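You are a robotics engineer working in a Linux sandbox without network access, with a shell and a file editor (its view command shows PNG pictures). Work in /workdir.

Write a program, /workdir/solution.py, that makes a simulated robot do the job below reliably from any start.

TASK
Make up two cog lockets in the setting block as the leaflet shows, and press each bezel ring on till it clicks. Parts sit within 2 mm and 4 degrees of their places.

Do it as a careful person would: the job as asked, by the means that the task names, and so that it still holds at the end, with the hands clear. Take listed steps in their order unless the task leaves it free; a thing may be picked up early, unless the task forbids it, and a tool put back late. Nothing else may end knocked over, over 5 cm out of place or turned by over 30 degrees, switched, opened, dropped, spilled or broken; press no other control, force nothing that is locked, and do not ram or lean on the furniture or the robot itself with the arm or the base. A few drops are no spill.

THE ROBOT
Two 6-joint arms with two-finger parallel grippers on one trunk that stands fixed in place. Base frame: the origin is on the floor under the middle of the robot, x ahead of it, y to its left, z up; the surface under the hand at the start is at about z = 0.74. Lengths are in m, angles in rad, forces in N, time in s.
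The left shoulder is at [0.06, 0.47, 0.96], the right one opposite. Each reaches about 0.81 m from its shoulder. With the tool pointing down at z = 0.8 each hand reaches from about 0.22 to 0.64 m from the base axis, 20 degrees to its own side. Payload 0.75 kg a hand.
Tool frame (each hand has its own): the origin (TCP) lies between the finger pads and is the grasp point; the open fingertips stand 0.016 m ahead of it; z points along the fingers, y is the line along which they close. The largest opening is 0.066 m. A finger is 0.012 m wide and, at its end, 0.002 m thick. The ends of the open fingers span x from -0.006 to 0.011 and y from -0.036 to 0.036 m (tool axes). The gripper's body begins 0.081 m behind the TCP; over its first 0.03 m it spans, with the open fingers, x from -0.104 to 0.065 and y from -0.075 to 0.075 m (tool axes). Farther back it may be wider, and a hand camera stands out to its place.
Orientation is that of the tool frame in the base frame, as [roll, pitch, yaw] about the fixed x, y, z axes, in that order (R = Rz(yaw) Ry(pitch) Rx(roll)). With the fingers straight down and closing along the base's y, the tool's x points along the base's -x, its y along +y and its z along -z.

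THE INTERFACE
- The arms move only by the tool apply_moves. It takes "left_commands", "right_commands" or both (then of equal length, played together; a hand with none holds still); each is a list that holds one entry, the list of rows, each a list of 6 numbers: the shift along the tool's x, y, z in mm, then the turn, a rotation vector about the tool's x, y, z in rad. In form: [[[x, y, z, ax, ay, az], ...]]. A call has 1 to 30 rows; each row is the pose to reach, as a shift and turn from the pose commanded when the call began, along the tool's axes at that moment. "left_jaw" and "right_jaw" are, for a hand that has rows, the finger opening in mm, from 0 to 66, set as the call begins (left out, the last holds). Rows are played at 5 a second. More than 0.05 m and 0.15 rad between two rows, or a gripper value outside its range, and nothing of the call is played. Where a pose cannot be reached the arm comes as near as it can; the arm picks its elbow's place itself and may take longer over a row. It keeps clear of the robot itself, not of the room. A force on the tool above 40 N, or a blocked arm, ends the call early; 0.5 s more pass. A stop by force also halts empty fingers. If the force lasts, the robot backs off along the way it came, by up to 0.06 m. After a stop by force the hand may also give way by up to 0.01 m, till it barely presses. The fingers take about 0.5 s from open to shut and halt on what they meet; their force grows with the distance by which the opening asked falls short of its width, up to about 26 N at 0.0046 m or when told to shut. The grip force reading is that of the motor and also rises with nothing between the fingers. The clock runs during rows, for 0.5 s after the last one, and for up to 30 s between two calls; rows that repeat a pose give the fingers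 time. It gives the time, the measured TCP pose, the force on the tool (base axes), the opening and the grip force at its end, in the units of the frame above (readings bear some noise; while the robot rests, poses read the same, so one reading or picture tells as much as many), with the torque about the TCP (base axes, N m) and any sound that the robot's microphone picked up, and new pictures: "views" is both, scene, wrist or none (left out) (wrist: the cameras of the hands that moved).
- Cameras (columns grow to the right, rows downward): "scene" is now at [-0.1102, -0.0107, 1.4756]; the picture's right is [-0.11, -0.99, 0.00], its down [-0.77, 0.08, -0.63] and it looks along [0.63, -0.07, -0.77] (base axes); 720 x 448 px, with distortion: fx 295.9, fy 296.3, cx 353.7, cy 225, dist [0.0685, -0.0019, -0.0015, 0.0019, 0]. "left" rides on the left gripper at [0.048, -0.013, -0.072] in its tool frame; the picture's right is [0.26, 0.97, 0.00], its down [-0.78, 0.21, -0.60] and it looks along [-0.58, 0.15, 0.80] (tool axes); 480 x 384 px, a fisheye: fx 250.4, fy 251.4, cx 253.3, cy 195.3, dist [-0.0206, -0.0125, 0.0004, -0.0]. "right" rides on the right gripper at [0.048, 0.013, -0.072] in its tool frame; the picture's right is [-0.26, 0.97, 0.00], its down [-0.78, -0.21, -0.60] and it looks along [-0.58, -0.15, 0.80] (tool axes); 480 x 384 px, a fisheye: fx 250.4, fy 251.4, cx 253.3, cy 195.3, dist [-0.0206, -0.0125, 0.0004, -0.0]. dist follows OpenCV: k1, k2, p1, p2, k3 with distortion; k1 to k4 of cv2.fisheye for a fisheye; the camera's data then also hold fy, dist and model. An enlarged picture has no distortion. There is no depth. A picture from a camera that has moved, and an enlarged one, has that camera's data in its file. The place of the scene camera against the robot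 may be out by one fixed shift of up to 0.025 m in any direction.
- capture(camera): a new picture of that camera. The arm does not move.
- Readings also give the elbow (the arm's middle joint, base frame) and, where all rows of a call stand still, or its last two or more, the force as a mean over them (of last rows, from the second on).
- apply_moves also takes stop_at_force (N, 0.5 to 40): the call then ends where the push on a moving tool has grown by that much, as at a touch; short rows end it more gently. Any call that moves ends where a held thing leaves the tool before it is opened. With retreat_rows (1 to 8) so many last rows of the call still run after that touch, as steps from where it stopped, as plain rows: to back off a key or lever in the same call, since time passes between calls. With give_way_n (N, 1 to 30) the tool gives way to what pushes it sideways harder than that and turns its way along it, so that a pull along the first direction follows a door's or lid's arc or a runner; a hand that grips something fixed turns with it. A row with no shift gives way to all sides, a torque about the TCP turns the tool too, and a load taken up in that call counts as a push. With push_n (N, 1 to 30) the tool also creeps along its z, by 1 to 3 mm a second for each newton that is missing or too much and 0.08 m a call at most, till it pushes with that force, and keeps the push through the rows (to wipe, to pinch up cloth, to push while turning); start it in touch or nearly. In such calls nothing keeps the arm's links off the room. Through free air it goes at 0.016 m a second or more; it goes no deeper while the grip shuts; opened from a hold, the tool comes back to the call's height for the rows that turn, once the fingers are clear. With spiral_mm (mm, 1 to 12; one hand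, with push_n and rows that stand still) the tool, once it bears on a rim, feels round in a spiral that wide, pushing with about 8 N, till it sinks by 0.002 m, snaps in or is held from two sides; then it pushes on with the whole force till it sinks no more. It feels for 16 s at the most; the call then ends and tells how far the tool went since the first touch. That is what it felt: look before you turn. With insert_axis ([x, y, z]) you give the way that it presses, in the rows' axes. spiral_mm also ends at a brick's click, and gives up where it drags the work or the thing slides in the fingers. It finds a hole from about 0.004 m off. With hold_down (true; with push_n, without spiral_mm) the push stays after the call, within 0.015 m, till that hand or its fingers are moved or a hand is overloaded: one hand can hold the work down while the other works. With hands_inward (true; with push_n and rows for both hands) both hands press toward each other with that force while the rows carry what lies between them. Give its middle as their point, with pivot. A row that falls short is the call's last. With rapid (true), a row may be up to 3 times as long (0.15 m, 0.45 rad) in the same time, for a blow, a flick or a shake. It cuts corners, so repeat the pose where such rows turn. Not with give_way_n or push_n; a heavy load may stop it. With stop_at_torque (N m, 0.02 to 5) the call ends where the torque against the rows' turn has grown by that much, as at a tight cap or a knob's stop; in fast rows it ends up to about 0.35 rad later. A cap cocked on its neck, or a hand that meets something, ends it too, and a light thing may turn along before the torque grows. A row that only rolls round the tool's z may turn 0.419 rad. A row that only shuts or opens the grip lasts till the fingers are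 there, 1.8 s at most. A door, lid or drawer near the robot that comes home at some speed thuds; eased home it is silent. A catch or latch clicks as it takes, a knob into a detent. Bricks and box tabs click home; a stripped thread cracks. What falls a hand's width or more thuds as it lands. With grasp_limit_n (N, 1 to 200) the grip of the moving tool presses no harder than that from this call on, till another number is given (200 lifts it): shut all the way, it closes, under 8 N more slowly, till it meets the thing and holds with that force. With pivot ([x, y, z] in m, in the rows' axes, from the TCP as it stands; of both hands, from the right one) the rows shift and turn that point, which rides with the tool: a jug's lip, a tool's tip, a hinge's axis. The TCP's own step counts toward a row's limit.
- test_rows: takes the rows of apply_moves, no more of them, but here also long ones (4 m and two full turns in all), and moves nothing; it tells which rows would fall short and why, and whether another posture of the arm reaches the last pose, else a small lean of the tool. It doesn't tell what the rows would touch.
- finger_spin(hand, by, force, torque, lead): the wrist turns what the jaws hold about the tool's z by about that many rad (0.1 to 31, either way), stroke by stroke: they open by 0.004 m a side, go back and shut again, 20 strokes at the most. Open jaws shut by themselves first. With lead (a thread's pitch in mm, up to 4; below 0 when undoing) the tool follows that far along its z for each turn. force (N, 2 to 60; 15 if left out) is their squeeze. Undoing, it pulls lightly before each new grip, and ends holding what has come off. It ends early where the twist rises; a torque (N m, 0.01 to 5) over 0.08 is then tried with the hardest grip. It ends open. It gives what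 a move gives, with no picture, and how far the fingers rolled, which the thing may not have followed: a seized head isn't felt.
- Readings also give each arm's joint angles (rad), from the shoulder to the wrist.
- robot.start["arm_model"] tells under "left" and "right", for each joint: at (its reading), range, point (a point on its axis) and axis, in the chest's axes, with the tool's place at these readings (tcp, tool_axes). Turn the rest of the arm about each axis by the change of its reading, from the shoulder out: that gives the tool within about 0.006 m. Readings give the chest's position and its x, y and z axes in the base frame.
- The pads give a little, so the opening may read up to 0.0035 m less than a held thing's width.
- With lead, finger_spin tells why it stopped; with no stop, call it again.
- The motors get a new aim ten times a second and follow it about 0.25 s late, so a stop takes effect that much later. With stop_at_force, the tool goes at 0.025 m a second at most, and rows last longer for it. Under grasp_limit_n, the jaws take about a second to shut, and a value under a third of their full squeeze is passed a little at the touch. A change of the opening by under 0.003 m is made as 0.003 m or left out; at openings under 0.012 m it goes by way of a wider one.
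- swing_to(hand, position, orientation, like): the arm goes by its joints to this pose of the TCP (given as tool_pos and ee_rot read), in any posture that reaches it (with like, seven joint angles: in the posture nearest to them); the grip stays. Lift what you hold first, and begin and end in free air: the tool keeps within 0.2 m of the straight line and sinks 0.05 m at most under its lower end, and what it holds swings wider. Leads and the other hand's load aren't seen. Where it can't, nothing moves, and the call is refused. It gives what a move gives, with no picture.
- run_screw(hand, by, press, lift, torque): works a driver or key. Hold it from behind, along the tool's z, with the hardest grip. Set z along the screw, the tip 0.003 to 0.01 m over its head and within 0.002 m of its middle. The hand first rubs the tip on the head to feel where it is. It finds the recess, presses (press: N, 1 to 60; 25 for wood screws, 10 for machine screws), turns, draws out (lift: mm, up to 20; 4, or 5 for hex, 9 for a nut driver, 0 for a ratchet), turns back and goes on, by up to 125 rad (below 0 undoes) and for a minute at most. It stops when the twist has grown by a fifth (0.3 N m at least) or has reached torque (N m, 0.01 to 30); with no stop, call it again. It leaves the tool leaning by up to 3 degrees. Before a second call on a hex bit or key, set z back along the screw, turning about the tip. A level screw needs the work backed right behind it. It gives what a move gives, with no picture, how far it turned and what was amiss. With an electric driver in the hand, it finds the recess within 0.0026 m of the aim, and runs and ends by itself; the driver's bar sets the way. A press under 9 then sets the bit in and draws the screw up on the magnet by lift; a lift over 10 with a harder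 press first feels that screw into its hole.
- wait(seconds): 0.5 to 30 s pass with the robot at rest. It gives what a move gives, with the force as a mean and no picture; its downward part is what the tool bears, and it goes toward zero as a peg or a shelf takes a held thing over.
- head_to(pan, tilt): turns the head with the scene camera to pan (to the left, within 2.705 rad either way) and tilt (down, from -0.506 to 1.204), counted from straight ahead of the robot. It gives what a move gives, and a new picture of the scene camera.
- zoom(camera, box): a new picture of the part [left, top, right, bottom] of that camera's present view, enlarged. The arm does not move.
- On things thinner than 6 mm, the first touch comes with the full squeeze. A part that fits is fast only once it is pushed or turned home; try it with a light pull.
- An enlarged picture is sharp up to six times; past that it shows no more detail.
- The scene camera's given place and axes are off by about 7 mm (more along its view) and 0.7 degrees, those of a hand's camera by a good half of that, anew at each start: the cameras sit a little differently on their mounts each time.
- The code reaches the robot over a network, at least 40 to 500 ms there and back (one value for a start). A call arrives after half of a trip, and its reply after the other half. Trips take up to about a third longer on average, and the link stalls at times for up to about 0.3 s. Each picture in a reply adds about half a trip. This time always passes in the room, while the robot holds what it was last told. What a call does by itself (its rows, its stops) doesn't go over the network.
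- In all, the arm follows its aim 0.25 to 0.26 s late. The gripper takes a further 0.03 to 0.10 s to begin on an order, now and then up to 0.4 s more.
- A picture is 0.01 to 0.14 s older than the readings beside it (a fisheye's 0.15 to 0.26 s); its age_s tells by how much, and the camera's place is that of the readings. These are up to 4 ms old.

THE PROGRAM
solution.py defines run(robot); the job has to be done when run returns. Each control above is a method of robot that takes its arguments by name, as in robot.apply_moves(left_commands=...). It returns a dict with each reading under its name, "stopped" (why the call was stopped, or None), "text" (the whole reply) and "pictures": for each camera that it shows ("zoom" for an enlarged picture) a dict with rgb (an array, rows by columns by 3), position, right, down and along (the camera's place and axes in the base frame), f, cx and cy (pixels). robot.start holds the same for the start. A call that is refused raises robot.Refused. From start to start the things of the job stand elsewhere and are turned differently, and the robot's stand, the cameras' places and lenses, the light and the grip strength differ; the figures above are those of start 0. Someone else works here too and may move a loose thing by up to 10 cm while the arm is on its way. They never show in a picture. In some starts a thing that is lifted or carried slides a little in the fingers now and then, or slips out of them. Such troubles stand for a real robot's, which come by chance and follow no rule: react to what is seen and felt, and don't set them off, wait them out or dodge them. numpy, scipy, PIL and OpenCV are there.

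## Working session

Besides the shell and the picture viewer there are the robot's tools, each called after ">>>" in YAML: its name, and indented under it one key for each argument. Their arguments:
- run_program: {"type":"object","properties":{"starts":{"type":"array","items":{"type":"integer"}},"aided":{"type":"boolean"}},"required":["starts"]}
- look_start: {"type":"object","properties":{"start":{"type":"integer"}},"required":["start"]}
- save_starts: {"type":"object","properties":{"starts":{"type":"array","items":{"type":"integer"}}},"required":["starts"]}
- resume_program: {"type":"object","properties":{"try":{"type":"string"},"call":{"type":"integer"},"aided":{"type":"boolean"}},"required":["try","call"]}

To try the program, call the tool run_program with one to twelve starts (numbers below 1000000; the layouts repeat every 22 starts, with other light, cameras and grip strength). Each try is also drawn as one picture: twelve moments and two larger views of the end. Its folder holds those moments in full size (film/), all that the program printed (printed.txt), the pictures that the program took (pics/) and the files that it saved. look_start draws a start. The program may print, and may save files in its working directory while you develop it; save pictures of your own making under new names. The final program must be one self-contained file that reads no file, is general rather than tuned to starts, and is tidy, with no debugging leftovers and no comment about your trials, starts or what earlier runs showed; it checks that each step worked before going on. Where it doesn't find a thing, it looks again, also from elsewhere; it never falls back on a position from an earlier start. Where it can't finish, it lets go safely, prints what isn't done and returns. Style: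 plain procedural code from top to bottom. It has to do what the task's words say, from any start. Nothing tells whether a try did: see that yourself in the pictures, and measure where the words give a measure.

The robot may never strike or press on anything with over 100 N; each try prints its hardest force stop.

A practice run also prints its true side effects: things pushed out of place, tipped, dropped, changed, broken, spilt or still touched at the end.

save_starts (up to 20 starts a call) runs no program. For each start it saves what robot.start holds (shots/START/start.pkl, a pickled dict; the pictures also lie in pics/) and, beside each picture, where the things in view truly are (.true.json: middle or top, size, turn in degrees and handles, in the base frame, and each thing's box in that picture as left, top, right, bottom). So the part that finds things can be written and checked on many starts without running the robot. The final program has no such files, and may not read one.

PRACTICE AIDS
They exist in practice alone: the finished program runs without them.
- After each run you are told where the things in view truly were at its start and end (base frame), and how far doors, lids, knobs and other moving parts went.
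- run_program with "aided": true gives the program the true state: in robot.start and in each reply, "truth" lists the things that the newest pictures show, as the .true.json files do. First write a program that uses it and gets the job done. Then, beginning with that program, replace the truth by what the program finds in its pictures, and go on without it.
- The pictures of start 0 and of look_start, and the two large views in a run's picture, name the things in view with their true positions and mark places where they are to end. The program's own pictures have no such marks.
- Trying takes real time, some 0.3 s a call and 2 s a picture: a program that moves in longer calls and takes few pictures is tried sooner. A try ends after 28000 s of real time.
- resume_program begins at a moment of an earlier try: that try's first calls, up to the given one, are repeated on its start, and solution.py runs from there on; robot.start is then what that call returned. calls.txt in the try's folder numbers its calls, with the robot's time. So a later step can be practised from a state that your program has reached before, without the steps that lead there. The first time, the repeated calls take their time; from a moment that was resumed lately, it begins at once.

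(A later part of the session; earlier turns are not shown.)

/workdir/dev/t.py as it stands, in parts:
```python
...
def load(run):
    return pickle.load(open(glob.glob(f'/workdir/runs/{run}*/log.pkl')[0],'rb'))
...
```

```bash
cd /workdir; cat dev/y1.py; cat dev/build.sh; cat dev/harness.py 2>/dev/null; cat dev/t.py dev/t26.py dev/t27.py dev/t16.py
```

```text
# ---------------------------------------------------------------- the job

def hand_for(place, held, heading):
    """The hand's pose that puts a point, given in the hand's frame, at a place."""
    return level(place - turn(heading * UP) @ held, heading)


def park(arm):
    """Raises the hand and puts it aside, ahead of its shoulder."""
    now = hand_now(arm)
    aside = apply(arm['board'], arm['shoulder'] * [1, 1, 0] + [0.42, -arm['side'] * 0.04, TABLE_HEIGHT + 0.17])
    travel(arm, shift(max(0, 0.1 - now[2, 3]) * UP) @ now, level(aside, bearing(arm, aside)[0] + arm['side'] * 0.25))
    arm['parked'] = True


def choose_arm(arms, places):
    """The arm that best reaches these places and the heading for its hand; the other is put aside."""
    arm = min(arms, key=lambda arm: max(bearing(arm, place)[1] for place in places))
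    for other in arms:
        if other is not arm and not other['parked']:
            park(other)
    directions, distances = np.array([bearing(arm, place) for place in places]).T
    arm['parked'], arm['lean'] = False, np.interp(distances.min(), (0.43, 0.53), (0.35, 0.5))
    return arm, arm['side'] * (max(arm['side'] * directions) + 0.2)


def find_part(view, kind, near, reach, step=0.5 * MM):
    period, outline = PARTS[kind]['period'], part_outline(kind)
    guess, score = search(view, outline, near, reach, np.arange(-period / 2, period / 2 + 0.01, 0.06), step)
    note('  search', None, round(score, 2), guess[:3, 3] / MM)
    return locate(view, outline, guess, depth=1 * MM)


def rise(arm, height, jaw=None):
    """Lifts the hand to about this height over the table."""
    now = hand_now(arm)
    travel(arm, shift(max(0, height + 10 * MM - now[2, 3]) * UP) @ now, jaw=jaw)


def let_go(arm):
    """Opens the fingers at the start of a slow lift, while friction still holds the joints."""
    play(arm, [arm['command'] - [0, 0.045, 0.012, 0, 0, 0]], 66 * MM, stop_at_force=40)


def fetch(arm, job, kind, side, heading):
    """Picks a part up, and tells how it lies in the hand."""
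    part, outline = PARTS[kind], part_outline(kind)
    grip = np.array([1 * MM, 0, part['grip']])
    place = stand_place(kind, side)
    travel(arm, shift(55 * MM * UP) @ hand_for(place, grip, heading), jaw=2 * part['radius'] + 13 * MM)
    look(arm, job)
    settle(arm, shift(20 * MM * UP) @ hand_for(place, grip, heading), 2.5 * MM, 3 * MM)
    look(arm, job)
    found, share = find_part(close_up(arm), kind, place, 15 * MM)
    if share < 0.6:
        raise Trouble(f'the {kind} was not found')
    settle(arm, hand_for(found[:3, 3], grip, heading), 1.2 * MM, 1.2 * MM)
    set_jaw(arm, 0, 6, ease=6 * MM, grasp_limit_n=6)
    job['taken'].add((kind, side))
    view = close_up(arm)
    centred = apply(view['hand'], apply(inverse(view['hand']), found[:3, 3]) * [1, 0, 1])
    found, share = locate(view, outline, level(centred, yaw_of(found)))
    held = inverse(view['hand']) @ found
    note('lifted', arm, held[:3, 3] / MM, round(np.degrees(yaw_of(held) + heading), 1), round(share, 2), round(opening(arm) / MM, 1))
    if share < 0.6 or opening(arm) < 2 * part['radius'] - 4 * MM:
        raise Trouble(f'the {kind} is not in the hand')
    rise(arm, 56 * MM)
    return held


def find_pocket(view, job, side):
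    eye = apply(inverse(job['block']), view['camera'][:3, 3])
    edges = moved(shift(-pocket_place(side)), far_side(rectangle(BLOCK, TO_BLUE + TO_LIGHT), eye))
    return locate(view, np.vstack([ring_outline(), edges]), job['block'] @ shift(pocket_place(side)), reaches=(14, 8, 6, 4, 3))


def put(arm, job, kind, side, held, heading):
    """Holds a part just over its seat and lets it go."""
    part = PARTS[kind]
    rim = RING_TOP if kind == 'case' else NECK_TOP

    def above(seat, height):
        turned = yaw_of(job['block']) - yaw_of(held) if part['period'] else heading
        return hand_for(seat + (rim + 3 * MM + max(0, held[2, 3]) + height) * UP, held[:3, 3], turned)

    seat = apply(job['block'], pocket_place(side))
    travel(arm, above(seat * [1, 1, 0] + (52 * MM - rim) * UP, 11 * MM))
    look(arm, job, kind, held)
    seat = apply(job['block'], pocket_place(side))
    settle(arm, above(seat, 4 * MM), 3 * MM, 3 * MM)
    look(arm, job, kind, held)
    for attempt in range(8):
        view = close_up(arm)
        if kind in ('disc', 'cog', 'bezel'):
            found, share = locate(view, part_outline(kind), view['hand'] @ held, reaches=(14, 8, 6, 4, 3))
            note('  held', arm, ((inverse(view['hand']) @ found) - held)[:3, 3] / MM, round(share, 2))
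            if share > 0.6:
                held = inverse(view['hand']) @ found
        pocket, share = find_pocket(behind(view, kind, held), job, side)
        seat = pocket[:3, 3] + job['necks'][side]
        miss = above(seat, 0)[:3, 3] - view['hand'][:3, 3]
        miss[:2] = seat[:2] - (view['hand'] @ held)[:2, 3]
        note('over', arm, -miss / MM, round(np.degrees(yaw_of(view['hand'] @ held) - yaw_of(pocket)), 1), held=held)
        if np.hypot(*miss[:2]) < SLOPPY * MM and abs(miss[2]) < 2 * MM:
            break
        settle(arm, above(seat, 0), (SLOPPY - 0.1) * MM, 1.5 * MM)
    let_go(arm)
    view = close_up(arm)
    pocket, share = find_pocket(view, job, side)
    if kind != 'bezel':
        neck, clear = find_neck(view, pocket[:3, 3], 2.5 * MM)
        job['necks'][side] = neck - pocket[:3, 3]
        note('released', arm, round(clear, 2), job['necks'][side] / MM, truth(arm, kind, side))
    else:
        found, share = locate(view, part_outline(kind), shift(job['necks'][side] + 9.5 * MM * UP) @ pocket)
        note('released', arm, round(share, 2), (found - pocket)[:3, 3] / MM, truth(arm, kind, side))
    return pocket[:3, 3] + job['necks'][side]


def press(arm, job, side, heading):
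    """Presses a bezel straight down with both fingertips until it clicks."""
    name = arm['name']
    rise(arm, 56 * MM)
    travel(arm, level(apply(job['block'], pocket_place(side)) + 36 * MM * UP, heading))
    look(arm, job)
    settle(arm, level(apply(job['block'], pocket_place(side)) + 25 * MM * UP, heading), 3 * MM, 3 * MM)
    look(arm, job)
    seat = find_pocket(close_up(arm), job, side)[0][:3, 3] + job['necks'][side]
    set_jaw(arm, 42 * MM, grasp_limit_n=200)
    settle(arm, level(seat + 19.5 * MM * UP, heading), 0.8 * MM, 1.2 * MM)
    jacobian = hand_jacobian(arm, arm['command'])
    up = np.linalg.solve(jacobian, [0, 0, 1, 0, 0, 0])
    path = [arm['command'], arm['command'] - (hand_now(arm)[2, 3] - seat[2] - 14 * MM) * up]
    play(arm, ramp(arm, *path, 1.5 * MM) + [path[-1]] * 3)
    for force in (10, 15, 20, 24, 28, 32, 35, 35):
        felt = arm['to_board'][:3, :3] @ arm['reply'][name + '_mean force']
        note('push', arm, force, felt, (hand_now(arm)[:3, 3] - seat) / MM, arm['reply'].get('heard'))
        if arm['reply'].get('heard'):
            break
        path.append(path[-1] + jacobian[:3].T @ ((felt - force * UP) * [0.25, 0.25, 0.9]) / STIFFNESS)
        if not play(arm, ramp(arm, *path[-2:], 2 * MM) + [path[-1]] * 3):
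            note('push stopped', arm, arm['reply']['stopped'], arm['reply'].get('heard'))
            path = [arm['command']]
            break
    play(arm, path[::-1])
    rise(arm, 56 * MM)
    set_jaw(arm, 66 * MM)
    close_up(arm)
    note('pressed', arm, truth(arm, 'bezel', side), truth(arm, 'case', side), truth(arm, 'cog', side))


def truth(arm, kind, side):
    T = [e[3]['truth'] for e in LOG if e[0] == 'call' and e[3].get('truth')]
    if not T: return None
    B = [t for tt in [LOG[0][1]['truth']] + T for t in tt if t['name'] == 'setting block'][-1]
    c = np.array(B['centre']) + [0, side * 0.045, 0]
    word = {'case': 'locket case', 'disc': 'brass disc', 'cog': 'copper cog', 'lens': 'domed lens', 'bezel': 'bezel ring'}[kind]
    C = sorted([t for t in T[-1] if word in t['name']], key=lambda t: np.hypot(*(t['centre'] - c)[:2]))
    return C and (kind, np.round((C[0]['centre'] - c * [1, 1, 0] - 0.771 * UP) / MM).astype(int).tolist(), C[0]['yaw'] - B['yaw'], C[0]['tilt'])


SLOPPY = 1.5


def run(robot):
    arms = [make_arm(robot, name) for name in ('right', 'left')]
    scene = robot.start['pictures']['scene']
    board = find_board(scene, camera_pose(scene))
    job = dict(taken=set(), block=np.eye(4), necks={1: np.zeros(3), -1: np.zeros(3)})
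    for arm in arms:
        arm['board'] = arm['to_board'] = inverse(board)
        find_fingers(arm)
        arm['lean'] = 0.45
        place = np.array([-0.03, arm['side'] * 0.24, 0.16])
        travel(arm, level(place, bearing(arm, place)[0] + arm['side'] * 0.25))
        look(arm, job, spread=0.06)
        arm['board'] = arm['to_board']
        arm['parked'] = False
    for kind in PARTS:
        for side in (-1, 1):
            arm, heading = choose_arm(arms, [stand_place(kind, side), apply(job['block'], pocket_place(side))])
            note('PART', arm, kind, side, round(heading, 2), arm['reply']['time_s'])
            try:
                held = fetch(arm, job, kind, side, heading)
                put(arm, job, kind, side, held, heading)
                if kind == 'bezel':
                    rise(arm, 70 * MM)
                    arm, heading = choose_arm(arms, [apply(job['block'], pocket_place(side))])
                    press(arm, job, side, heading)
            except Trouble as trouble:
                note('TROUBLE', arm, str(trouble)[:90], hand_now(arm)[:3, 3] / MM)
                rise(arm, 90 * MM, jaw=66 * MM)
                close_up(arm)
                look(arm, job)
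                note('  fell', arm, truth(arm, kind, side))
            rise(arm, 70 * MM)
    for arm in arms:
        park(arm)
#!/bin/sh
cd /workdir; cat src/[a-y]_*.py ${1:-src/z_run.py} dev/harness.py > solution.py; python3 -c "import ast;ast.parse(open('/workdir/solution.py').read())"


# ---- development harness
import pickle as _pickle
LOG = []
def note(tag, arm=None, *a, **k):
    LOG.append(('note', tag, arm and arm['name'], a, k))
    if a:
        with np.printoptions(suppress=True, precision=2, linewidth=200):
            with open('notes.txt', 'a') as f: print(len(LOG) - 1, tag, arm['name'][0] if arm else '', *a, file=f)
class _Robot:
    def __init__(self, robot): self._r = robot; self.start = robot.start; self.Refused = robot.Refused; self.n = 0; LOG.append(('start', robot.start))
    def __getattr__(self, name):
        def call(**k):
            r = getattr(self._r, name)(**k); self.n += 1
            LOG.append(('call', name, k, r, self.n)); return r
        return call
_run = run
def run(robot):
    try: _run(_Robot(robot))
    finally: _pickle.dump(LOG, open('log.pkl', 'wb'))
import sys,pickle,glob,time
sys.path.insert(0,'/workdir/dev')
from mont import mont
import numpy as np
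np.set_printoptions(suppress=True,precision=2,linewidth=220)
for _f in sorted(glob.glob('/workdir/src/[a-y]_*.py')): exec(compile(open(_f).read(),_f,'exec'))
def draw(pic,T,outs,s=1,hidden=None,gamma=0.7):
    im=(255*(pic['rgb']/255.)**gamma).astype(np.uint8)
    if hidden is not None: im[hidden,1]=np.minimum(im[hidden,1].astype(int)+40,255)
    im=cv2.resize(im,None,fx=s,fy=s,interpolation=cv2.INTER_CUBIC)
    if isinstance(outs,np.ndarray): outs=[outs]
    for X,col in zip(outs,[(255,0,0),(0,255,0),(0,255,255),(255,0,255),(255,255,0)]*4):
        Xc=apply(inverse(T),X[:,:3]); uv=project(pic,Xc)
        for (u,v),z in zip(uv,Xc[:,2]):
            if z>0.01 and abs(u)<2000 and abs(v)<2000: cv2.circle(im,(int(((u+.5)*s-.5)*16),int(((v+.5)*s-.5)*16)),10,col,-1,cv2.LINE_AA,4)
    return im
def rpose(r,h): return pose(Rotation.from_euler('xyz',r[h+'_ee_rot']).as_matrix(), r[h+'_tool_pos'])

def note(*a,**k): pass
def load(run):
    return pickle.load(open(glob.glob(f'/workdir/runs/{run}*/log.pkl')[0],'rb'))
def fake_arms(L):
    s=L[0][1]
    class R:
        start=s
        def zoom(self,camera,box): return ([e[3] for e in L if e[0]=='call' and e[1]=='zoom' and e[2]['camera']==camera]+[e[3] for e in L if e[0]=='call' and e[1]=='zoom'])[0]
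    return {n:make_arm(R(),n) for n in ('right','left')}
def commands(L):
    """yields index, name, args, reply, q_cmd, q_read"""
    A=fake_arms(L); T={n:forward(a,a['command'])[0] for n,a in A.items()}
    for i,e in enumerate(L):
        if e[0]=='call' and e[1]=='apply_moves':
            for n in A:
                if n+'_commands' in e[2]:
                    row=np.array(e[2][n+'_commands'][0][-1]); T[n]=T[n]@pose(turn(row[3:]),row[:3]/1000)
                    q=read_angles(A[n],e[3]); yield i,n,e[2],e[3],joint_angles(A[n],T[n],q),q,A[n]
exec(open('/workdir/dev/t.py').read())
np.set_printoptions(precision=1)
for run in sorted(glob.glob(f'/workdir/runs/{sys.argv[1]}*')):
    L=pickle.load(open(run+'/log.pkl','rb')); print(run[-10:])
    for i,e in enumerate(L):
        if e[0]!='note': continue
        if e[1]=='PART': t=f'{e[2][0]} {e[3][0][:4]:4s}{e[3][1]:2d}'; ch=np.zeros(3); o=None
        if e[1]=='lifted': h=e[3][0]
        if e[1]=='  held' and e[3][1]>0.6: ch=ch+e[3][0]
        if e[1]=='over': o=e[3][0]
        if e[1]=='released':
            tr=e[3][-1]; ok=tr and abs(tr[1][2]-dict(case=6,disc=5,cog=7,lens=12,bezel=12)[tr[0]])<=(1 if tr[0]=='bezel' else 0) and tr[3]<2
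            if not ok or np.hypot(*o[:2])>1.3 or np.abs(ch).max()>0.8: print('  ',i,t,'held',h,'slide',ch,'over',o,tr and tr[1:],'' if ok else '<<<')
        if e[1] in('TROUBLE','  fell','push stopped'): print('  ',i,t,e[1],*e[3])
        if e[1]=='push': p=e[3]
        if e[1]=='pressed': print('     press',e[2][0],p[1],p[2][2].round(1),p[3])
exec(open('/workdir/dev/t.py').read())
from PIL import Image
ims=[]; C={}
for a in sys.argv[1:]:
    run,idx=a.split(':')
    L=C.setdefault(run,None) or load(run); C[run]=L
    for i in idx.split(','):
        back=i.count('-'); j=int(i.strip('-'))+1
        for _ in range(back+1):
            j-=1
            while not (L[j][0]=='note' and L[j][1]=='close_up'): j-=1
        v=L[j][4]['view']; outs=[]; k=j+1
        while k<len(L) and L[k][0]=='note':
            if 'outline' in L[k][4]: outs.append(L[k][4]['outline'][::4])
            k+=1
        im=draw(v['picture'],v['camera'],outs,s=1.1)[:400,60:460].copy()
        cv2.putText(im,f'{run[-6:]} {j}',(5,20),0,0.6,(255,255,0),2); ims.append(im)
while len(ims)%4: ims.append(ims[0]*0)
Image.fromarray(np.vstack([np.hstack(ims[i:i+4]) for i in range(0,len(ims),4)])).save('/tmp/m.png')
exec(open('/workdir/dev/t15.py').read().split("if __name__")[0])
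def bail_outline():
    loop = circle(BAIL, 5.3 * MM, -TO_LIGHT, 60)
    return np.vstack([loop[loop[:, 0] > 31.3 * MM], hole(BAIL, 2.7 * MM, -TO_LIGHT)])
def holes_outline():
    top=2*MM*UP
    window = hole(top + [0, 10 * MM, 0], 3.9 * MM, -TO_RED)
    return np.vstack([moved(level(0, np.radians(60 * k)), window) for k in range(6)])
for run in sys.argv[1:]:
    L=load(run); print(run)
    for j,kind,side,v in released(L):
        blk=[e[4]['block'] for e in L[:j] if e[0]=='note' and e[1]=='look'][-1]
        pocket,s=locate(v,ring_outline(),blk@shift(pocket_place(side)),reaches=(14,8,6,4,3))
        neck,c=find_neck(v,pocket[:3,3],2.5*MM)
        if kind=='bezel': neck=pocket[:3,3]
        g,sc=search(v,hole(np.zeros(3)+7.4*MM*UP,2.7*MM,-TO_LIGHT),neck+[29.3*MM,0,0],9*MM,[0],0.1*MM)
        d=g[:3,3]-neck
        t=f'{j:5d} {kind:5s} {side:2d} ring {s:.2f} neck {c:.2f} {(neck-pocket[:3,3])[:2]/MM} bail {sc:.2f} r {np.hypot(*d[:2])/MM:.1f} yaw {np.degrees(np.arctan2(d[1],d[0])-yaw_of(blk)):5.1f}'
        if kind in('cog','lens','bezel'):
            g,sc=search(v,holes_outline(),neck+5.5*MM*UP,4*MM,np.arange(-.52,.53,.04),0.2*MM)
            f,s=locate(v,holes_outline(),g,depth=5*MM,reaches=(6,4,3))
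            t+=f' cog {sc:.2f} {s:.2f} {(f[:3,3]-neck)/MM} {np.degrees(yaw_of(f)-yaw_of(blk)):5.1f}'
        print(t)
```

```bash
cd /workdir; ls start0/pics shots/0 shots/0/pics runs/023_start0 runs/023_start0/film; cat shots/0/pics/000_scene.true.json | head -c 3000; echo; sed -n 1,70p runs/023_start0/notes.txt
```

```text
runs/023_start0:
calls.txt
film
film.png
log.pkl
notes.txt
pics
printed.txt
solution.py

runs/023_start0/film:
00_0s.png
01_27s.png
02_50s.png
03_75s.png
04_101s.png
05_127s.png
06_171s.png
07_215s.png
08_269s.png
09_336s.png
10_420s.png
11_501s.png

shots/0:
pics
start.pkl

shots/0/pics:
000_left.json
000_left.png
000_left.true.json
000_right.json
000_right.png
000_right.true.json
000_scene.json
000_scene.png
000_scene.true.json

start0/pics:
000_left.json
000_left.png
000_right.json
000_right.png
000_scene.json
000_scene.png
{"time_s": 0.0, "things": [{"name": "locket case", "centre": [0.471, 0.045, 0.765], "size": [0.051, 0.06, 0.012], "yaw": -90.0, "tilt": 0, "foot_top_z": [0.759, 0.77], "box": [309, 219, 326, 236]}, {"name": "finished brass disc", "centre": [0.467, 0.125, 0.761], "size": [0.04, 0.04, 0.001], "yaw": -90.0, "tilt": 0, "foot_top_z": [0.761, 0.762], "box": [284, 226, 297, 237]}, {"name": "copper cog", "centre": [0.579, -0.035, 0.762], "size": [0.039, 0.039, 0.002], "yaw": -90.0, "tilt": 0, "foot_top_z": [0.761, 0.763], "box": [334, 196, 347, 205]}, {"name": "domed lens", "centre": [0.562, 0.045, 0.765], "size": [0.04, 0.04, 0.007], "yaw": -90.0, "tilt": 0, "foot_top_z": [0.761, 0.768]}, {"name": "locket case", "centre": [0.471, -0.245, 0.765], "size": [0.051, 0.06, 0.012], "yaw": -90.0, "tilt": 0, "foot_top_z": [0.759, 0.77], "box": [403, 211, 420, 227]}, {"name": "finished brass disc", "centre": [0.467, -0.325, 0.761], "size": [0.04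, 0.04, 0.001], "yaw": -90.0, "tilt": 0, "foot_top_z": [0.761, 0.762], "box": [430, 213, 443, 223]}, {"name": "copper cog", "centre": [0.579, -0.165, 0.762], "size": [0.039, 0.039, 0.002], "yaw": -90.0, "tilt": 0, "foot_top_z": [0.761, 0.763], "box": [374, 192, 385, 201]}, {"name": "domed lens", "centre": [0.562, -0.245, 0.765], "size": [0.04, 0.04, 0.007], "yaw": -90.0, "tilt": 0, "foot_top_z": [0.761, 0.768]}, {"name": "bezel ring", "centre": [0.562, 0.128, 0.764], "size": [0.051, 0.051, 0.006], "yaw": -90.0, "tilt": 0, "foot_top_z": [0.761, 0.766], "box": [282, 202, 299, 214]}, {"name": "bezel ring", "centre": [0.562, -0.328, 0.764], "size": [0.051, 0.051, 0.006], "yaw": -90.0, "tilt": 0, "foot_top_z": [0.761, 0.766], "box": [421, 190, 437, 202]}, {"name": "setting block", "centre": [0.482, -0.1, 0.762], "size": [0.18, 0.084, 0.026], "yaw": -90.0, "tilt": 0, "foot_top_z": [0.749, 0.774], "box": [334, 207, 395, 236]}, {"name": "blue job board", "centre": [0.517, -0.1, 0.752], "size": [0.56, 0.22, 0.025], "yaw": -90.0, "tilt": 0, "foot_top_z": [0.74, 0.765], "box": [272, 185, 459, 253]}, {"name": "locket leaflet", "centre": [0.768, -0.165, 0.873], "size": [0.42, 0.193, 0.265], "yaw": -95.0, "tilt": 0, "foot_top_z": [0.74, 1.005], "box": [307, 86, 440, 184]}]}
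4 fingers r 1.0 [ 3.49  0.8  -0.06]
7 look r [0.98 0.96] [ 0.46 -6.02 -2.  ] [-0.9  -0.57  2.73] block [-0.37 -0.5 ] 0.1
11 fingers l 1.0 [ 0.25  3.74 -3.13]
14 look l [1.   0.71] [11.44  2.64 -8.97] [ 3.5   2.02 -1.1 ] block [0.07 0.99] -0.0
16 PART r case -1 0.33 12.1
19 look r [0.97 0.84] [4.81 0.13 1.69] [ 0.12 -0.05 -0.18] block [-0.02 -0.16] -0.1
21    settle r [2.94 2.   5.45] [0. 0. 0. 0. 0. 0.]
23    settle r [0.6  1.03 0.55] [ 0.    7.58  5.33 -1.22 -1.96 -3.08]
25 look r [0.94 0.79] [ 0.21  0.86 -0.27] [ 0.1   0.03 -0.03] block [ 0.1  -0.13] -0.2
28   search  0.8 [ -15.5 -145.    19. ]
29   locate  0.96 [ -15.42 -145.36   18.92] -0.1
31    settle r [-0.66 -0.82 -0.47] [ 0.    7.46  6.4  -4.22 -1.82  2.18]
35   locate  0.9 [ -14.94 -145.64   18.95] -0.3
36 lifted r [3.08 0.05 3.19] 0.2 0.9 50.7
40 look r [0.9  0.93] [ 3.66 -0.66  1.29] [-0.    0.48  0.28] block [ 0.21 -0.53] 0.0
42    settle r [ 2.19 -1.36  0.64] [ 0.    7.31  6.73 -5.16 -4.45  2.76]
44 look r [0.99 0.98] [-0.34  1.   -0.22] [ 0.08 -0.24 -0.16] block [-0.05  0.31] -0.0
47   locate  0.89 [ -0.04 -44.86  31.13] -0.0
48 over r [ 2.12 -1.04  4.28] -0.1
50    settle r [-0.78  0.41 -0.44] [ 0.    6.59  8.66  3.1  -7.27 -3.76]
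53   locate  0.87 [ -0.18 -44.93  31.26] -0.1
54 over r [-0.64  0.51 -0.57] 0.6
58   locate  0.89 [ -0.4  -44.86  30.39] -0.2
59 released r 0.58 [0.  0.3 0. ] ('case', [4, 0, 6], 1.0, 0)
61 PART r case 1 0.6 60.2
64 look r [0.98 0.25] [ 7.08 -1.65  2.11] [-0.11 -0.21  0.05] block [-0.02  0.31] 0.0
66    settle r [ 2.22 -2.91 -5.23] [ 0.    6.31  9.06 -0.64 -8.02  2.55]
68    settle r [ 0.67 -0.06  0.47] [  0.    -5.7   17.87  18.   -17.31 -14.09]
70 look r [0.93 0.4 ] [0.34 1.23 0.26] [ 0.12 -0.13 -0.06] block [-0.17  0.3 ] -0.0
73   search  0.82 [-15.5 145.   19. ]
74   locate  0.93 [-15.18 144.74  18.88] -0.1
76    settle r [ 0.4  -0.32  1.06] [  0.    -6.52  20.29  19.01 -19.79 -11.7 ]
80   locate  0.91 [-15.23 144.59  18.64] -0.3
81 lifted r [1.35 0.06 2.04] -0.5 0.91 50.4
85 look r [0.92 0.9 ] [-3.95 -0.4  -3.57] [ 0.39  0.41 -0.33] block [-1.91 -0.71] -0.3
87    settle r [-1.98  2.63  3.34] [  0.    -5.43  19.24  20.62 -19.51 -11.19]
89    settle r [-1.38 -2.38 -2.1 ] [  0.     1.72  16.01  -6.5  -14.81  14.13]
91 look r [0.89 0.94] [ 0.05 -0.85  0.66] [-0.08 -0.4  -0.01] block [-1.57 -1.11] -0.4
94   locate  0.7 [-1.01 43.94 29.89] -0.3
95 over r [-1.97 -2.86  3.66] -0.2
97    settle r [-2.5  -0.86 -2.93] [  0.     3.34   6.5   -0.23 -11.42   6.23]
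99    settle r [ 0.56 -0.31  0.35] [  0.     2.71  -0.34 -10.98  -7.94  17.35]
102   locate  0.74 [-0.71 44.34 29.3 ] -0.8
103 over r [ 0.26 -0.71  0.95] 0.1
107   locate  0.83 [-1.03 44.57 28.81] -0.5
108 released r 0.73 [ 0.6 -0.6  0. ] ('case', [5, -1, 6], 0.0, 0)
110 PART r disc -1 0.18 94.5
113 look r [1.   0.54] [-8.16  1.96  0.29] [-0.45  0.25  0.56] block [0.17 2.57] -0.7
115    settle r [0.68 4.11 3.31] [  0.     2.4    1.13  -9.52 -10.29  15.18]
117    settle r [-0.44 -0.96 -0.31] [  0.     9.15   1.23 -50.7   -3.71  52.29]
119 look r [0.97 0.65] [-0.56 -0.32 -0.57] [-0.18  0.24 -0.06] block [-1.31 -0.72] -0.2
122   search  0.93 [ -15.5 -225.    21. ]
123   locate  1.0 [ -15.38 -225.18   20.73] 0.0
125    settle r [-0.04  0.55 -0.62] [  0.     9.11   1.   -47.64  -5.04  48.63]
129   locate  1.0 [ -15.75 -224.42   20.66] 0.0
130 lifted r [-0.5  -0.16  7.13] -0.0 1.0 39.2
134 look r [0.96 0.92] [ 6.56 -0.71  3.23] [0.52 0.13 0.11] block [ 0.06 -0.35] 0.1
136    settle r [ 8.55 -3.76  3.27] [  0.     7.93   3.08 -54.36  -7.73  54.36]
138    settle r [ 0.63  0.41 -1.1 ] [  0.     5.08  10.85   5.54 -11.56  -1.47]
140 look r [1.   0.95] [0.69 0.93 0.29] [-0.19  0.23  0.02] block [ 0.1  -0.18] 0.1
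143   locate  0.87 [  1.56 -43.9   55.27] 0.1
144   held r [ 0.12  0.12 -0.55] 0.87
145   locate  0.96 [  0.03 -45.32  31.07] 0.0
146 over r [1.53 1.12 3.12] 0.0
148    settle r [0.34 0.08 0.33] [ 0.    4.09 10.45  7.12 -8.7  -3.63]
151   locate  0.77 [  0.42 -44.9   52.48] 0.1
152   held r [ 0.03  0.06 -0.  ] 0.77
153   locate  0.97 [  0.07 -45.38  30.99] 0.1
154 over r [0.34 0.18 0.41] 0.0
158   locate  0.92 [ -0.16 -44.79  31.24] 0.1
```

View /workdir/start0/pics/000_scene.png

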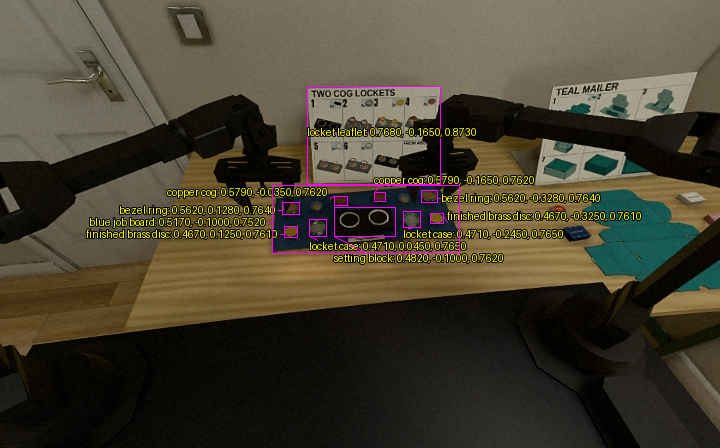

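```bash
cd /workdir; python3 - <<'E'
import json,glob,numpy as np,pickle
for k in range(12):
    T={}
    L=json.load(open(f'shots/{k}/pics/000_scene.true.json'))['things']
    B=[t for t in L if t['name']=='setting block'][0]
    y=np.radians(B['yaw']+90); R=np.array([[np.cos(y),np.sin(y)],[-np.sin(y),np.cos(y)]])
    print(k,B['centre'],B['yaw'],' '.join(f"{t['name'].split()[-1][:4]}({(R@(np.array(t['centre'])-B['centre'])[:2]*1000).round().astype(int).tolist()},{t['yaw']-B['yaw']:.0f})".replace(' ','') for t in L if t['name']!='setting block'))
E
ls runs/001_start0 runs/001_start0/pics | head -40; ls pics | head
```

```text
0 [0.482, -0.1, 0.762] -90.0 case([-11,145],0) disc([-15,225],0) cog([97,65],0) lens([80,145],0) case([-11,-145],0) disc([-15,-225],0) cog([97,-65],0) lens([80,-145],0) ring([80,228],0) ring([80,-228],0) boar([35,0],0) leaf([286,-65],-5)
1 [0.482, -0.1, 0.762] -90.0 case([-11,145],0) disc([-15,225],0) cog([97,65],0) case([-11,-145],0) disc([-15,-225],0) cog([97,-65],0) lens([80,-145],0) ring([80,228],0) ring([80,-228],0) boar([35,0],0)
2 [0.482, -0.1, 0.762] -90.0 case([-11,145],0) disc([-15,225],0) cog([97,65],0) case([-11,-145],0) disc([-15,-225],0) cog([97,-65],0) lens([80,-145],0) ring([80,228],0) ring([80,-228],0) boar([35,0],0)
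3 [0.482, -0.1, 0.762] -90.0 case([-11,145],0) disc([-15,225],0) cog([97,65],0) lens([80,145],0) case([-11,-145],0) disc([-15,-225],0) cog([97,-65],0) lens([80,-145],0) ring([80,228],0) ring([80,-228],0) boar([35,0],0)
4 [0.482, -0.1, 0.762] -90.0 case([-11,145],0) disc([-15,225],0) cog([97,65],0) lens([80,145],0) case([-11,-145],0) disc([-15,-225],0) cog([97,-65],0) lens([80,-145],0) ring([80,228],0) ring([80,-228],0) boar([35,0],0)
runs/001_start0:
calls.txt
film
film.png
pics
printed.txt
solution.py

runs/001_start0/pics:
000_left.json
000_left.png
000_right.json
000_right.png
000_scene.json
000_scene.png
001_zoom.json
001_zoom.png
002_zoom.json
002_zoom.png
003_zoom.json
003_zoom.png
004_zoom.json
004_zoom.png
005_zoom.json
005_zoom.png
006_zoom.json
006_zoom.png
007_zoom.json
007_zoom.png
008_zoom.json
008_zoom.pngTraceback (most recent call last):
  File "<stdin>", line 5, in <module>
IndexError: list index out of range
```

```bash
cd /workdir; python3 - <<'E'
import json,glob,numpy as np,pickle
for k in range(12):
    L=[]
    for c in ('scene','left','right'): L+=json.load(open(f'shots/{k}/pics/000_{c}.true.json'))['things']
    B=[t for t in L if t['name']=='setting block']
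    s=pickle.load(open(f'shots/{k}/start.pkl','rb'))
    print(k,B and (B[0]['centre'],B[0]['yaw']),sorted({t['name'] for t in L if t['name'].split()[-1] not in('case','disc','cog','lens','ring','block')}),np.round(s['chest position'],3),s['head pan, tilt'], s['left_tool_pos'], s['right_tool_pos'])
E
cat runs/023_start5/printed.txt | tail -30; cat dev/mont.py
```

```text
0 ([0.482, -0.1, 0.762], -90.0) ['blue job board', 'locket leaflet'] [0.   0.   0.96] [-0.11, 0.885] [0.3326, 0.1185, 1.014] [0.3496, -0.2276, 0.9899]
1 ([0.482, -0.1, 0.762], -90.0) ['blue job board'] [-0.   -0.    0.96] [-0.286, 0.958] [0.2773, 0.0846, 1.0827] [0.3488, -0.2301, 1.0532]
2 ([0.482, -0.1, 0.762], -90.0) ['blue job board'] [0.   0.   0.96] [0.098, 0.651] [0.3883, 0.1511, 0.9641] [0.3161, -0.1578, 1.0446]
3 ([0.482, -0.1, 0.762], -90.0) ['blue job board'] [0.   0.   0.96] [0.122, 0.874] [0.3339, 0.117, 1.0097] [0.3445, -0.2364, 1.0183]
4 ([0.482, -0.1, 0.762], -90.0) ['blue job board'] [-0.   -0.    0.96] [-0.147, 0.744] [0.3359, 0.1092, 0.9992] [0.4373, -0.292, 1.0083]
5 [] ['pendant box', 'teal mailer left back ear', 'teal mailer left front ear', 'teal mailer left inner wall', 'teal mailer left outer wall', 'teal mailer left wall top'] [-0.    0.    0.96] [-0.178, 0.812] [0.2787, 0.0785, 1.078] [0.2942, -0.7462, 1.0122]
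6 ([0.482, -0.05, 0.762], -90.0) ['blue job board'] [0.   0.   0.96] [-0.07, 0.927] [0.3239, 0.1412, 0.9933] [0.4088, -0.2387, 0.9898]
7 ([0.482, -0.1, 0.762], -90.0) ['blue job board'] [ 0.   -0.    0.96] [0.145, 1.063] [0.3304, 0.1259, 1.0336] [0.3069, -0.1768, 1.0587]
8 ([0.482, -0.05, 0.762], -90.0) ['blue job board'] [0.   0.   0.96] [-0.298, 0.96] [0.3263, 0.1367, 1.0058] [0.3239, -0.1402, 1.0417]
9 ([0.482, -0.1, 0.762], -90.0) ['blue job board'] [-0.    0.    0.96] [-0.082, 0.798] [0.2832, 0.0621, 1.0591] [0.3197, -0.1509, 1.0111]
10 ([0.482, -0.1, 0.762], -90.0) ['blue job board'] [ 0.   -0.    0.96] [-0.202, 0.789] [0.3451, 0.0758, 1.0075] [0.2629, -0.12, 1.0675]
11 ([0.482, -0.05, 0.762], -90.0) ['blue job board'] [0.   0.   0.96] [0.239, 0.763] [0.2676, 0.1121, 1.0665] [0.3212, -0.1467, 0.9988]
import sys, numpy as np
from PIL import Image
def mont(ims,cols,out='/tmp/m.png',scale=1.0,gamma=1.0):
    ims=[np.asarray(Image.open(i).convert('RGB')) if isinstance(i,str) else i for i in ims]
    H=max(i.shape[0] for i in ims); W=max(i.shape[1] for i in ims)
    rows=(len(ims)+cols-1)//cols
    M=np.zeros((rows*H,cols*W,3),np.uint8)
    for k,i in enumerate(ims): M[k//cols*H:k//cols*H+i.shape[0],k%cols*W:k%cols*W+i.shape[1]]=i
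    if gamma!=1: M=(255*(M/255.)**gamma).astype(np.uint8)
    im=Image.fromarray(M)
    if scale!=1: im=im.resize((int(im.width*scale),int(im.height*scale)),Image.LANCZOS)
    im.save(out)
if __name__=='__main__':
    mont(sys.argv[3:],int(sys.argv[1]),gamma=float(sys.argv[2]))
```

```bash
cd /workdir; ls runs/001_start0/pics/*.png | wc -l; python3 dev/mont.py 3 0.8 runs/001_start0/pics/00[1-6]_zoom.png; python3 -c "
from PIL import Image; print(Image.open('/tmp/m.png').size)"
```

```text
11
(2160, 900)
```

View /tmp/m.png

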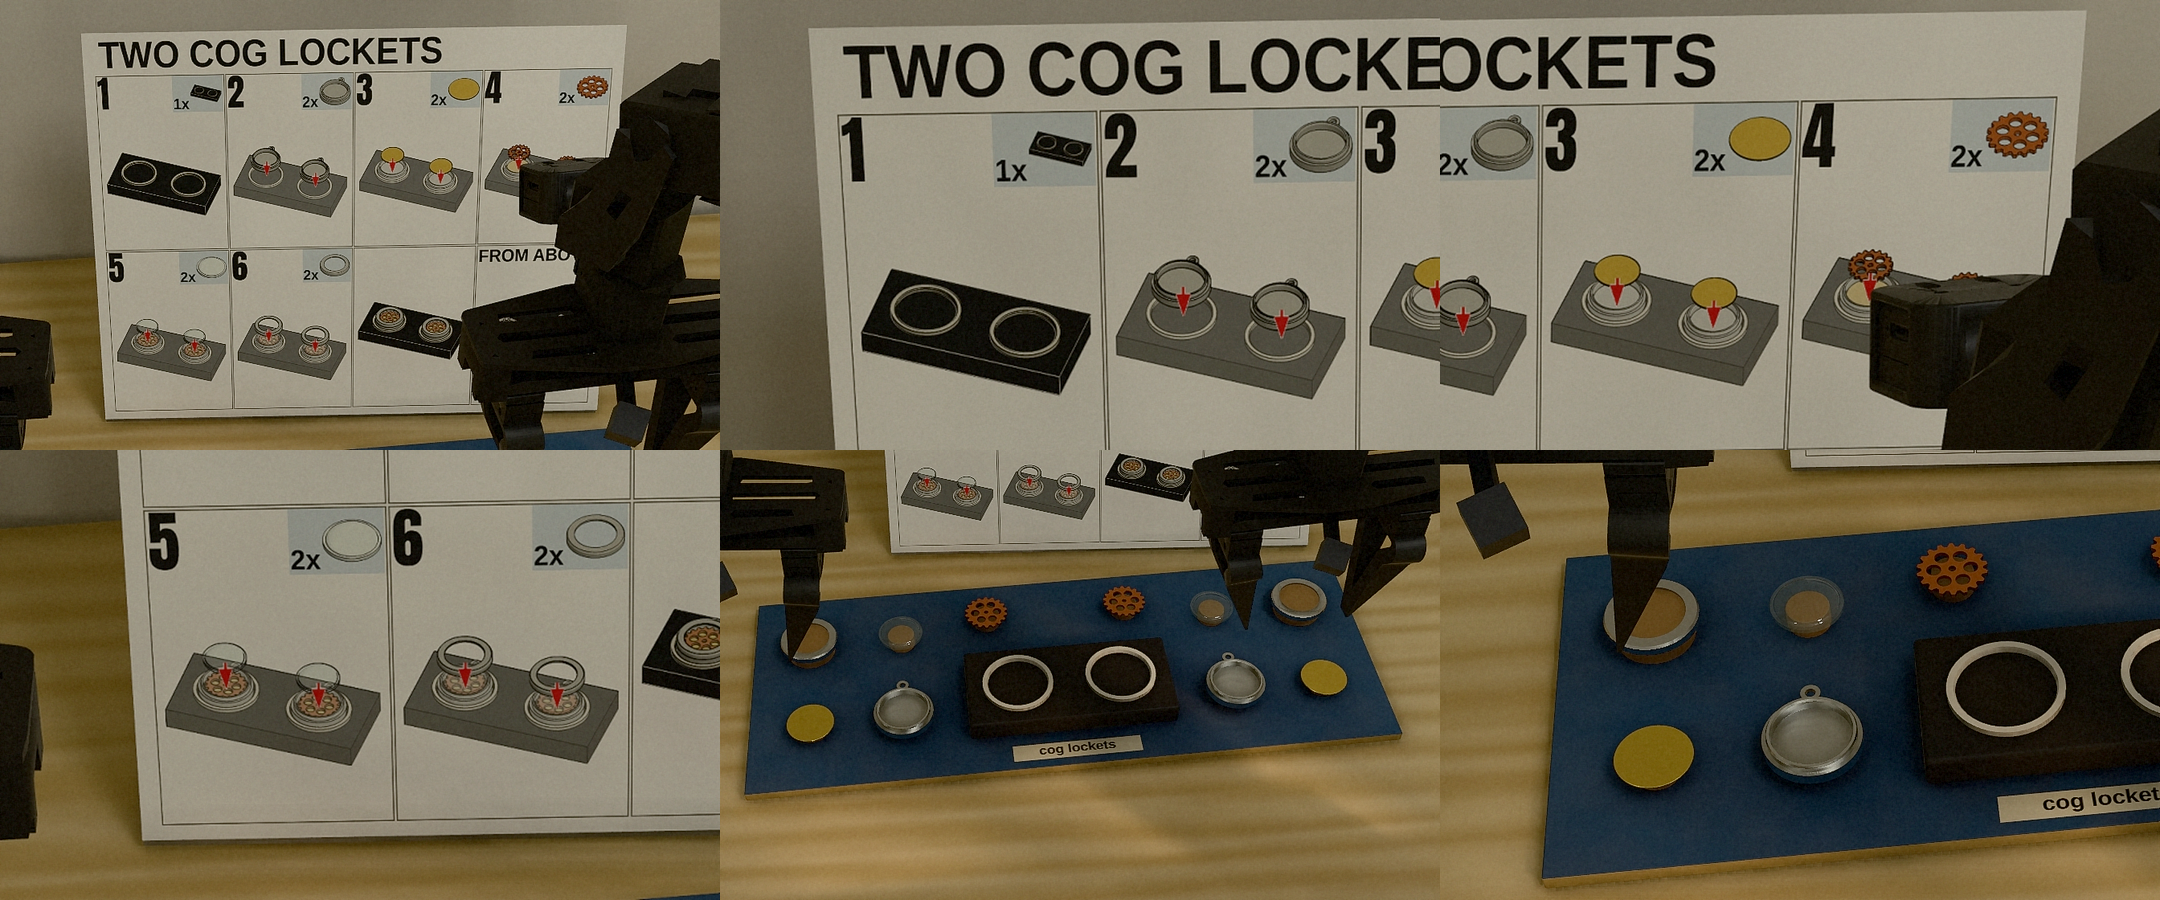

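```bash
cd /workdir; python3 dev/t26.py 023; grep -n "PART\|look\|TROUBLE\|fell" runs/023_start5/notes.txt | sed -n 20,60p
```

```text
023_start0
   484 r beze-1 held [-0.6 -0.   2.3] slide [ 0.8 -0.1  0.1] over [0.9 0.5 1.4] ([0, 0, 12], -1.0, 0) 
     press r [-0.3 -0.7 19.6] 13.2 snap
     press r [ 0.8  0.6 24.1] 13.7 snap
023_start1
   452 l lens 1 held [3.4 0.1 6. ] slide [0. 0. 0.] over [-0.8  0.5  0.8] ([5, -2, 15], 0.0, 8) <<<
   516 r beze-1 held [-0.1 -0.   4. ] slide [-0.1 -0.   0.8] over [0.7 0.  1.7] ([0, 0, 12], 0.0, 0) 
     press r [ 0.2  0.3 18.5] 12.6 snap
   580 l beze 1 TROUBLE the left arm cannot reach its goal [ 75.1 226.5  49.6]
   586 l beze 1   fell ('bezel', [0, -90, 10], 0.0, 0)
023_start2
   175 r disc-1 held [-0.4 -0.1  6.5] slide [ 0.   0.1 -0.9] over [ 0.7 -0.4  0.5] ([0, 0, 5], 1.0, 0) 
     press r [-0.3  0.  22.5] 12.7 snap
     press r [-0.1 -1.1 24. ] 12.9 snap
023_start3
   118 r case 1 held [-0.9  0.1  1.7] slide [0. 0. 0.] over [1.1 0.4 1.3] ([6, 1, 8], -3.0, 4) <<<
   191 r disc-1 held [ 0.7 -0.1  7.6] slide [-0.2  0.4 -1.4] over [ 0.7 -0.5 -0.3] ([-1, -1, 5], -1.0, 0) 
     press r [ 0.1  0.4 18.8] 12.9 snap
   589 l beze 1 TROUBLE the left arm was stopped: stopped in row 12 (left hand): the held thing left the tool; the [23.3 79.7 65.7]
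   595 l beze 1   fell ('bezel', [0, -91, 10], 1.0, 0)
023_start4
   378 r lens-1 held [ 1.9 -0.   5.8] slide [0. 0. 0.] over [-0.3  1.4 -0.1] ([0, -1, 12], 0.0, 0) 
   490 r beze-1 held [ 0.8 -0.1  2.1] slide [ 0.2 -0.1  1.1] over [-0.4  1.1  1. ] ([0, 1, 12], -1.0, 0) 
     press r [-3.3 -2.1 23.4] 13.0 snap
   590 l beze 1 held [ 0.9 -0.1  2.3] slide [1.6 0.  0. ] over [ 1.1 -0.7 -0.5] ([2, -1, 13], -1.0, 5) <<<
     press r [-1.8 -0.2 35.5] 10.6 None
023_start5
   359 r cog  1 held [-0.1  0.1  5.5] slide [ 0.1  0.  -0.1] over [ 0.1  0.9 -1. ] ([51, 19, -21], -5.0, 0) <<<
   424 r lens-1 held [0.4 0.1 6.8] slide [0. 0. 0.] over [-0.7  1.  -1.1] ([24, -2, 15], -29.0, 0) <<<
   508 l lens 1 held [ 1.2 -0.   6.1] slide [0. 0. 0.] over [-0.6  1.3  0.2] ([51, 27, -16], 17.0, 0) <<<
   570 r beze-1 held [-0.2  0.1  1.9] slide [0. 0. 0.] over [-0.1 -1.4  0.1] ([7, 2, 16], -18.0, 12) <<<
     press r [ 4.   3.5 34.2] 18.7 None
   683 l beze 1 held [ 0.7 -0.1  2.3] slide [ 1.3 -0.2 -2.2] over [-0.1 -0.1  1.1] ([-8, -2, 12], -15.0, 0) 
     press r [ 3.9  3.2 21.9] 13.8 snap
023_start8
   181 r disc-1 held [ 0.5 -0.1  6.9] slide [-0.   0.3 -1. ] over [0.5 0.6 0.7] ([-1, 0, 5], 0.0, 0) 
   382 r lens-1 held [ 2.  -0.1  6. ] slide [0. 0. 0.] over [ 1.2 -0.6 -0. ] ([-1, 0, 12], 0.0, 0) 
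   489 r beze-1 held [2.2 0.  2.4] slide [ 0.2 -0.6 -3. ] over [-0.4 -0.8 -0.7] ([0, 0, 12], 0.0, 0) 
     press r [ 1.7  1.1 23.7] 13.1 snap
     press l [-3.4  5.3 23.4] 12.8 snap
023_start9
   61 r case-1 held [-0.   0.1  1.5] slide [0. 0. 0.] over [-0.7 -1.1  1.5] ([4, 0, 6], 2.0, 0) 
   169 r disc-1 held [-2.  -0.2  6.1] slide [-0.4  0.3 -1.2] over [-0.   1.   1.4] ([0, 0, 5], 0.0, 0) 
   453 l lens 1 held [1.7 0.  5.9] slide [0. 0. 0.] over [-0.9 -0.3 -1.2] ([1, 2, 14], 0.0, 5) <<<
     press r [-0.7 -0.6 19.8] 13.3 snap
   617 l beze 1 held [ 0.5 -0.   2. ] slide [3.9 0.  0.6] over [-0.1  1.3 -1.5] ([0, 0, 12], -10.0, 0) 
     press r [-3.6 -3.5 20.4] 13.0 snap
82:183 look l [0.99 0.12] [-0.04 -0.18  0.24] [ 0.11  0.04 -0.03] block [1.18 0.41] -0.3
89:200 look l [0.99 0.85] [1.1  0.05 0.93] [-0.12  0.2  -0.19] block [0.11 0.23] -0.1
93:208 look l [1.   0.81] [ 0.02 -0.25  0.17] [ 0.1  -0.16  0.06] block [-0.01 -0.05] -0.1
112:245 PART r cog -1 0.32 155.6
113:248 look r [0.85 0.85] [1.7  2.86 1.16] [0.49 0.78 0.03] block [0.07 0.63] 0.2
116:254 look r [0.97 0.76] [ 1.6  -2.09  0.05] [ 0.04 -0.34 -0.01] block [ 0.11 -0.4 ] 0.1
124:273 look r [0.98 0.85] [-0.01 -3.72 -2.15] [-0.88 -0.32 -0.36] block [ 0.1  -0.33] 0.1
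126:277 look r [0.98 0.84] [-0.71  0.36 -0.41] [ 0.13 -0.37 -0.09] block [-0.29 -0.1 ] 0.1
140:302 PART r cog 1 0.49 265.6
141:305 look r [0.91 0.76] [-4.12  5.85  1.89] [0.69 0.97 1.03] block [-0.05  0.21] 0.3
145:313 look r [0.89 0.49] [ 0.77 -0.33  0.51] [-0.17 -0.2  -0.24] block [-2.26  0.35] -0.1
152:330 look r [0.89 0.24] [ 1.34 -3.35 -3.41] [-0.44 -0.21 -0.55] block [-14.65  -1.78] 1.9
154:334 look r [0.9  0.21] [ 0.07 -0.27  0.15] [ 0.2  -0.04  0.06] block [-13.3   -1.75] 2.8
169:361 PART r lens -1 0.21 311.6
170:364 look r [0.96 0.14] [2.34 2.19 3.13] [ 0.17 -0.1  -0.04] block [1.   4.39] 0.1
173:370 look r [0.9  0.03] [ 1.1  -0.55  0.16] [-0.11 -0.11 -0.17] block [1.29 1.35] 0.0
180:387 look r [1.   0.42] [-1.85 -3.34 -2.85] [-0.38 -0.06 -0.17] block [-10.71  -3.54] 2.5
183:393 look r [0.99 0.33] [-0.24  0.46  0.32] [ 0.1  -0.12  0.05] block [-10.48  -3.42] 1.9
199:427 PART l lens 1 -0.5 223.1
200:430 look l [0.98 0.4 ] [-0.08  0.77 -0.78] [-0.18  0.23  0.12] block [-7.21 -2.04] -1.4
203:436 look l [0.99 0.05] [-0.07  0.04  0.25] [ 0.05 -0.17  0.02] block [-0.13  0.84] 0.3
213:459 look l [0.85 0.39] [ 0.56 -0.53  0.21] [ 0.16  0.28 -0.18] block [-10.23  -2.95] 2.0
216:465 look l [0.76 0.43] [0.57 0.34 0.2 ] [-0.34  0.41  0.09] block [-10.18  -4.05] 2.6
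238:512 PART r bezel -1 0.07 364.1
239:515 look r [0.98 0.  ] [2.23 4.74 2.13] [0.43 0.04 0.1 ] block [-0.05  0.21] 0.3
242:521 look r [0.92 0.05] [ 1.49 -1.28  0.17] [-0.17 -0.12 -0.25] block [-2.28  0.74] 0.0
251:542 look r [0.94 0.9 ] [-4.83 -3.19 -2.97] [-0.37  0.29 -0.15] block [-16.73  -3.19] 10.3
254:548 look r [0.94 0.88] [ 0.19 -0.15  0.04] [-0.15 -0.15  0.08] block [-17.   -3.2] 10.5
268:575 look r [0.93 0.84] [ 1.28 -0.21 -0.38] [0.2  0.39 0.37] block [-17.01  -4.44] 10.7
271:581 look r [0.96 0.86] [-0.21  0.35 -0.1 ] [-0.05 -0.1  -0.06] block [-17.08  -4.25] 10.8
285:617 PART l bezel 1 -0.4 440.3
286:620 look l [0.95 0.07] [-2.3  -0.17  1.08] [ 0.2  -0.72  0.16] block [-17.    -4.25] 10.8
289:626 look l [0.92 0.  ] [ 0.33  0.18 -0.2 ] [-0.02 -0.03 -0.  ] block [-17.08  -4.25] 10.8
301:653 look l [0.85 0.64] [ 1.7  -0.13  0.44] [ 0.08  0.47 -0.51] block [-16.64  -3.37] 10.7
305:661 look l [0.79 0.71] [ 0.04  0.55 -0.11] [0.05 0.   0.09] block [-16.66  -2.85] 10.7
319:690 look r [0.94 0.91] [-1.25 -0.72 -0.1 ] [-0.    0.32 -0.01] block [-16.7   -4.46] 10.8
322:696 look r [0.91 0.87] [ 0.05 -1.09 -0.01] [ 0.39  0.01 -0.08] block [-16.87  -5.35] 10.7
```

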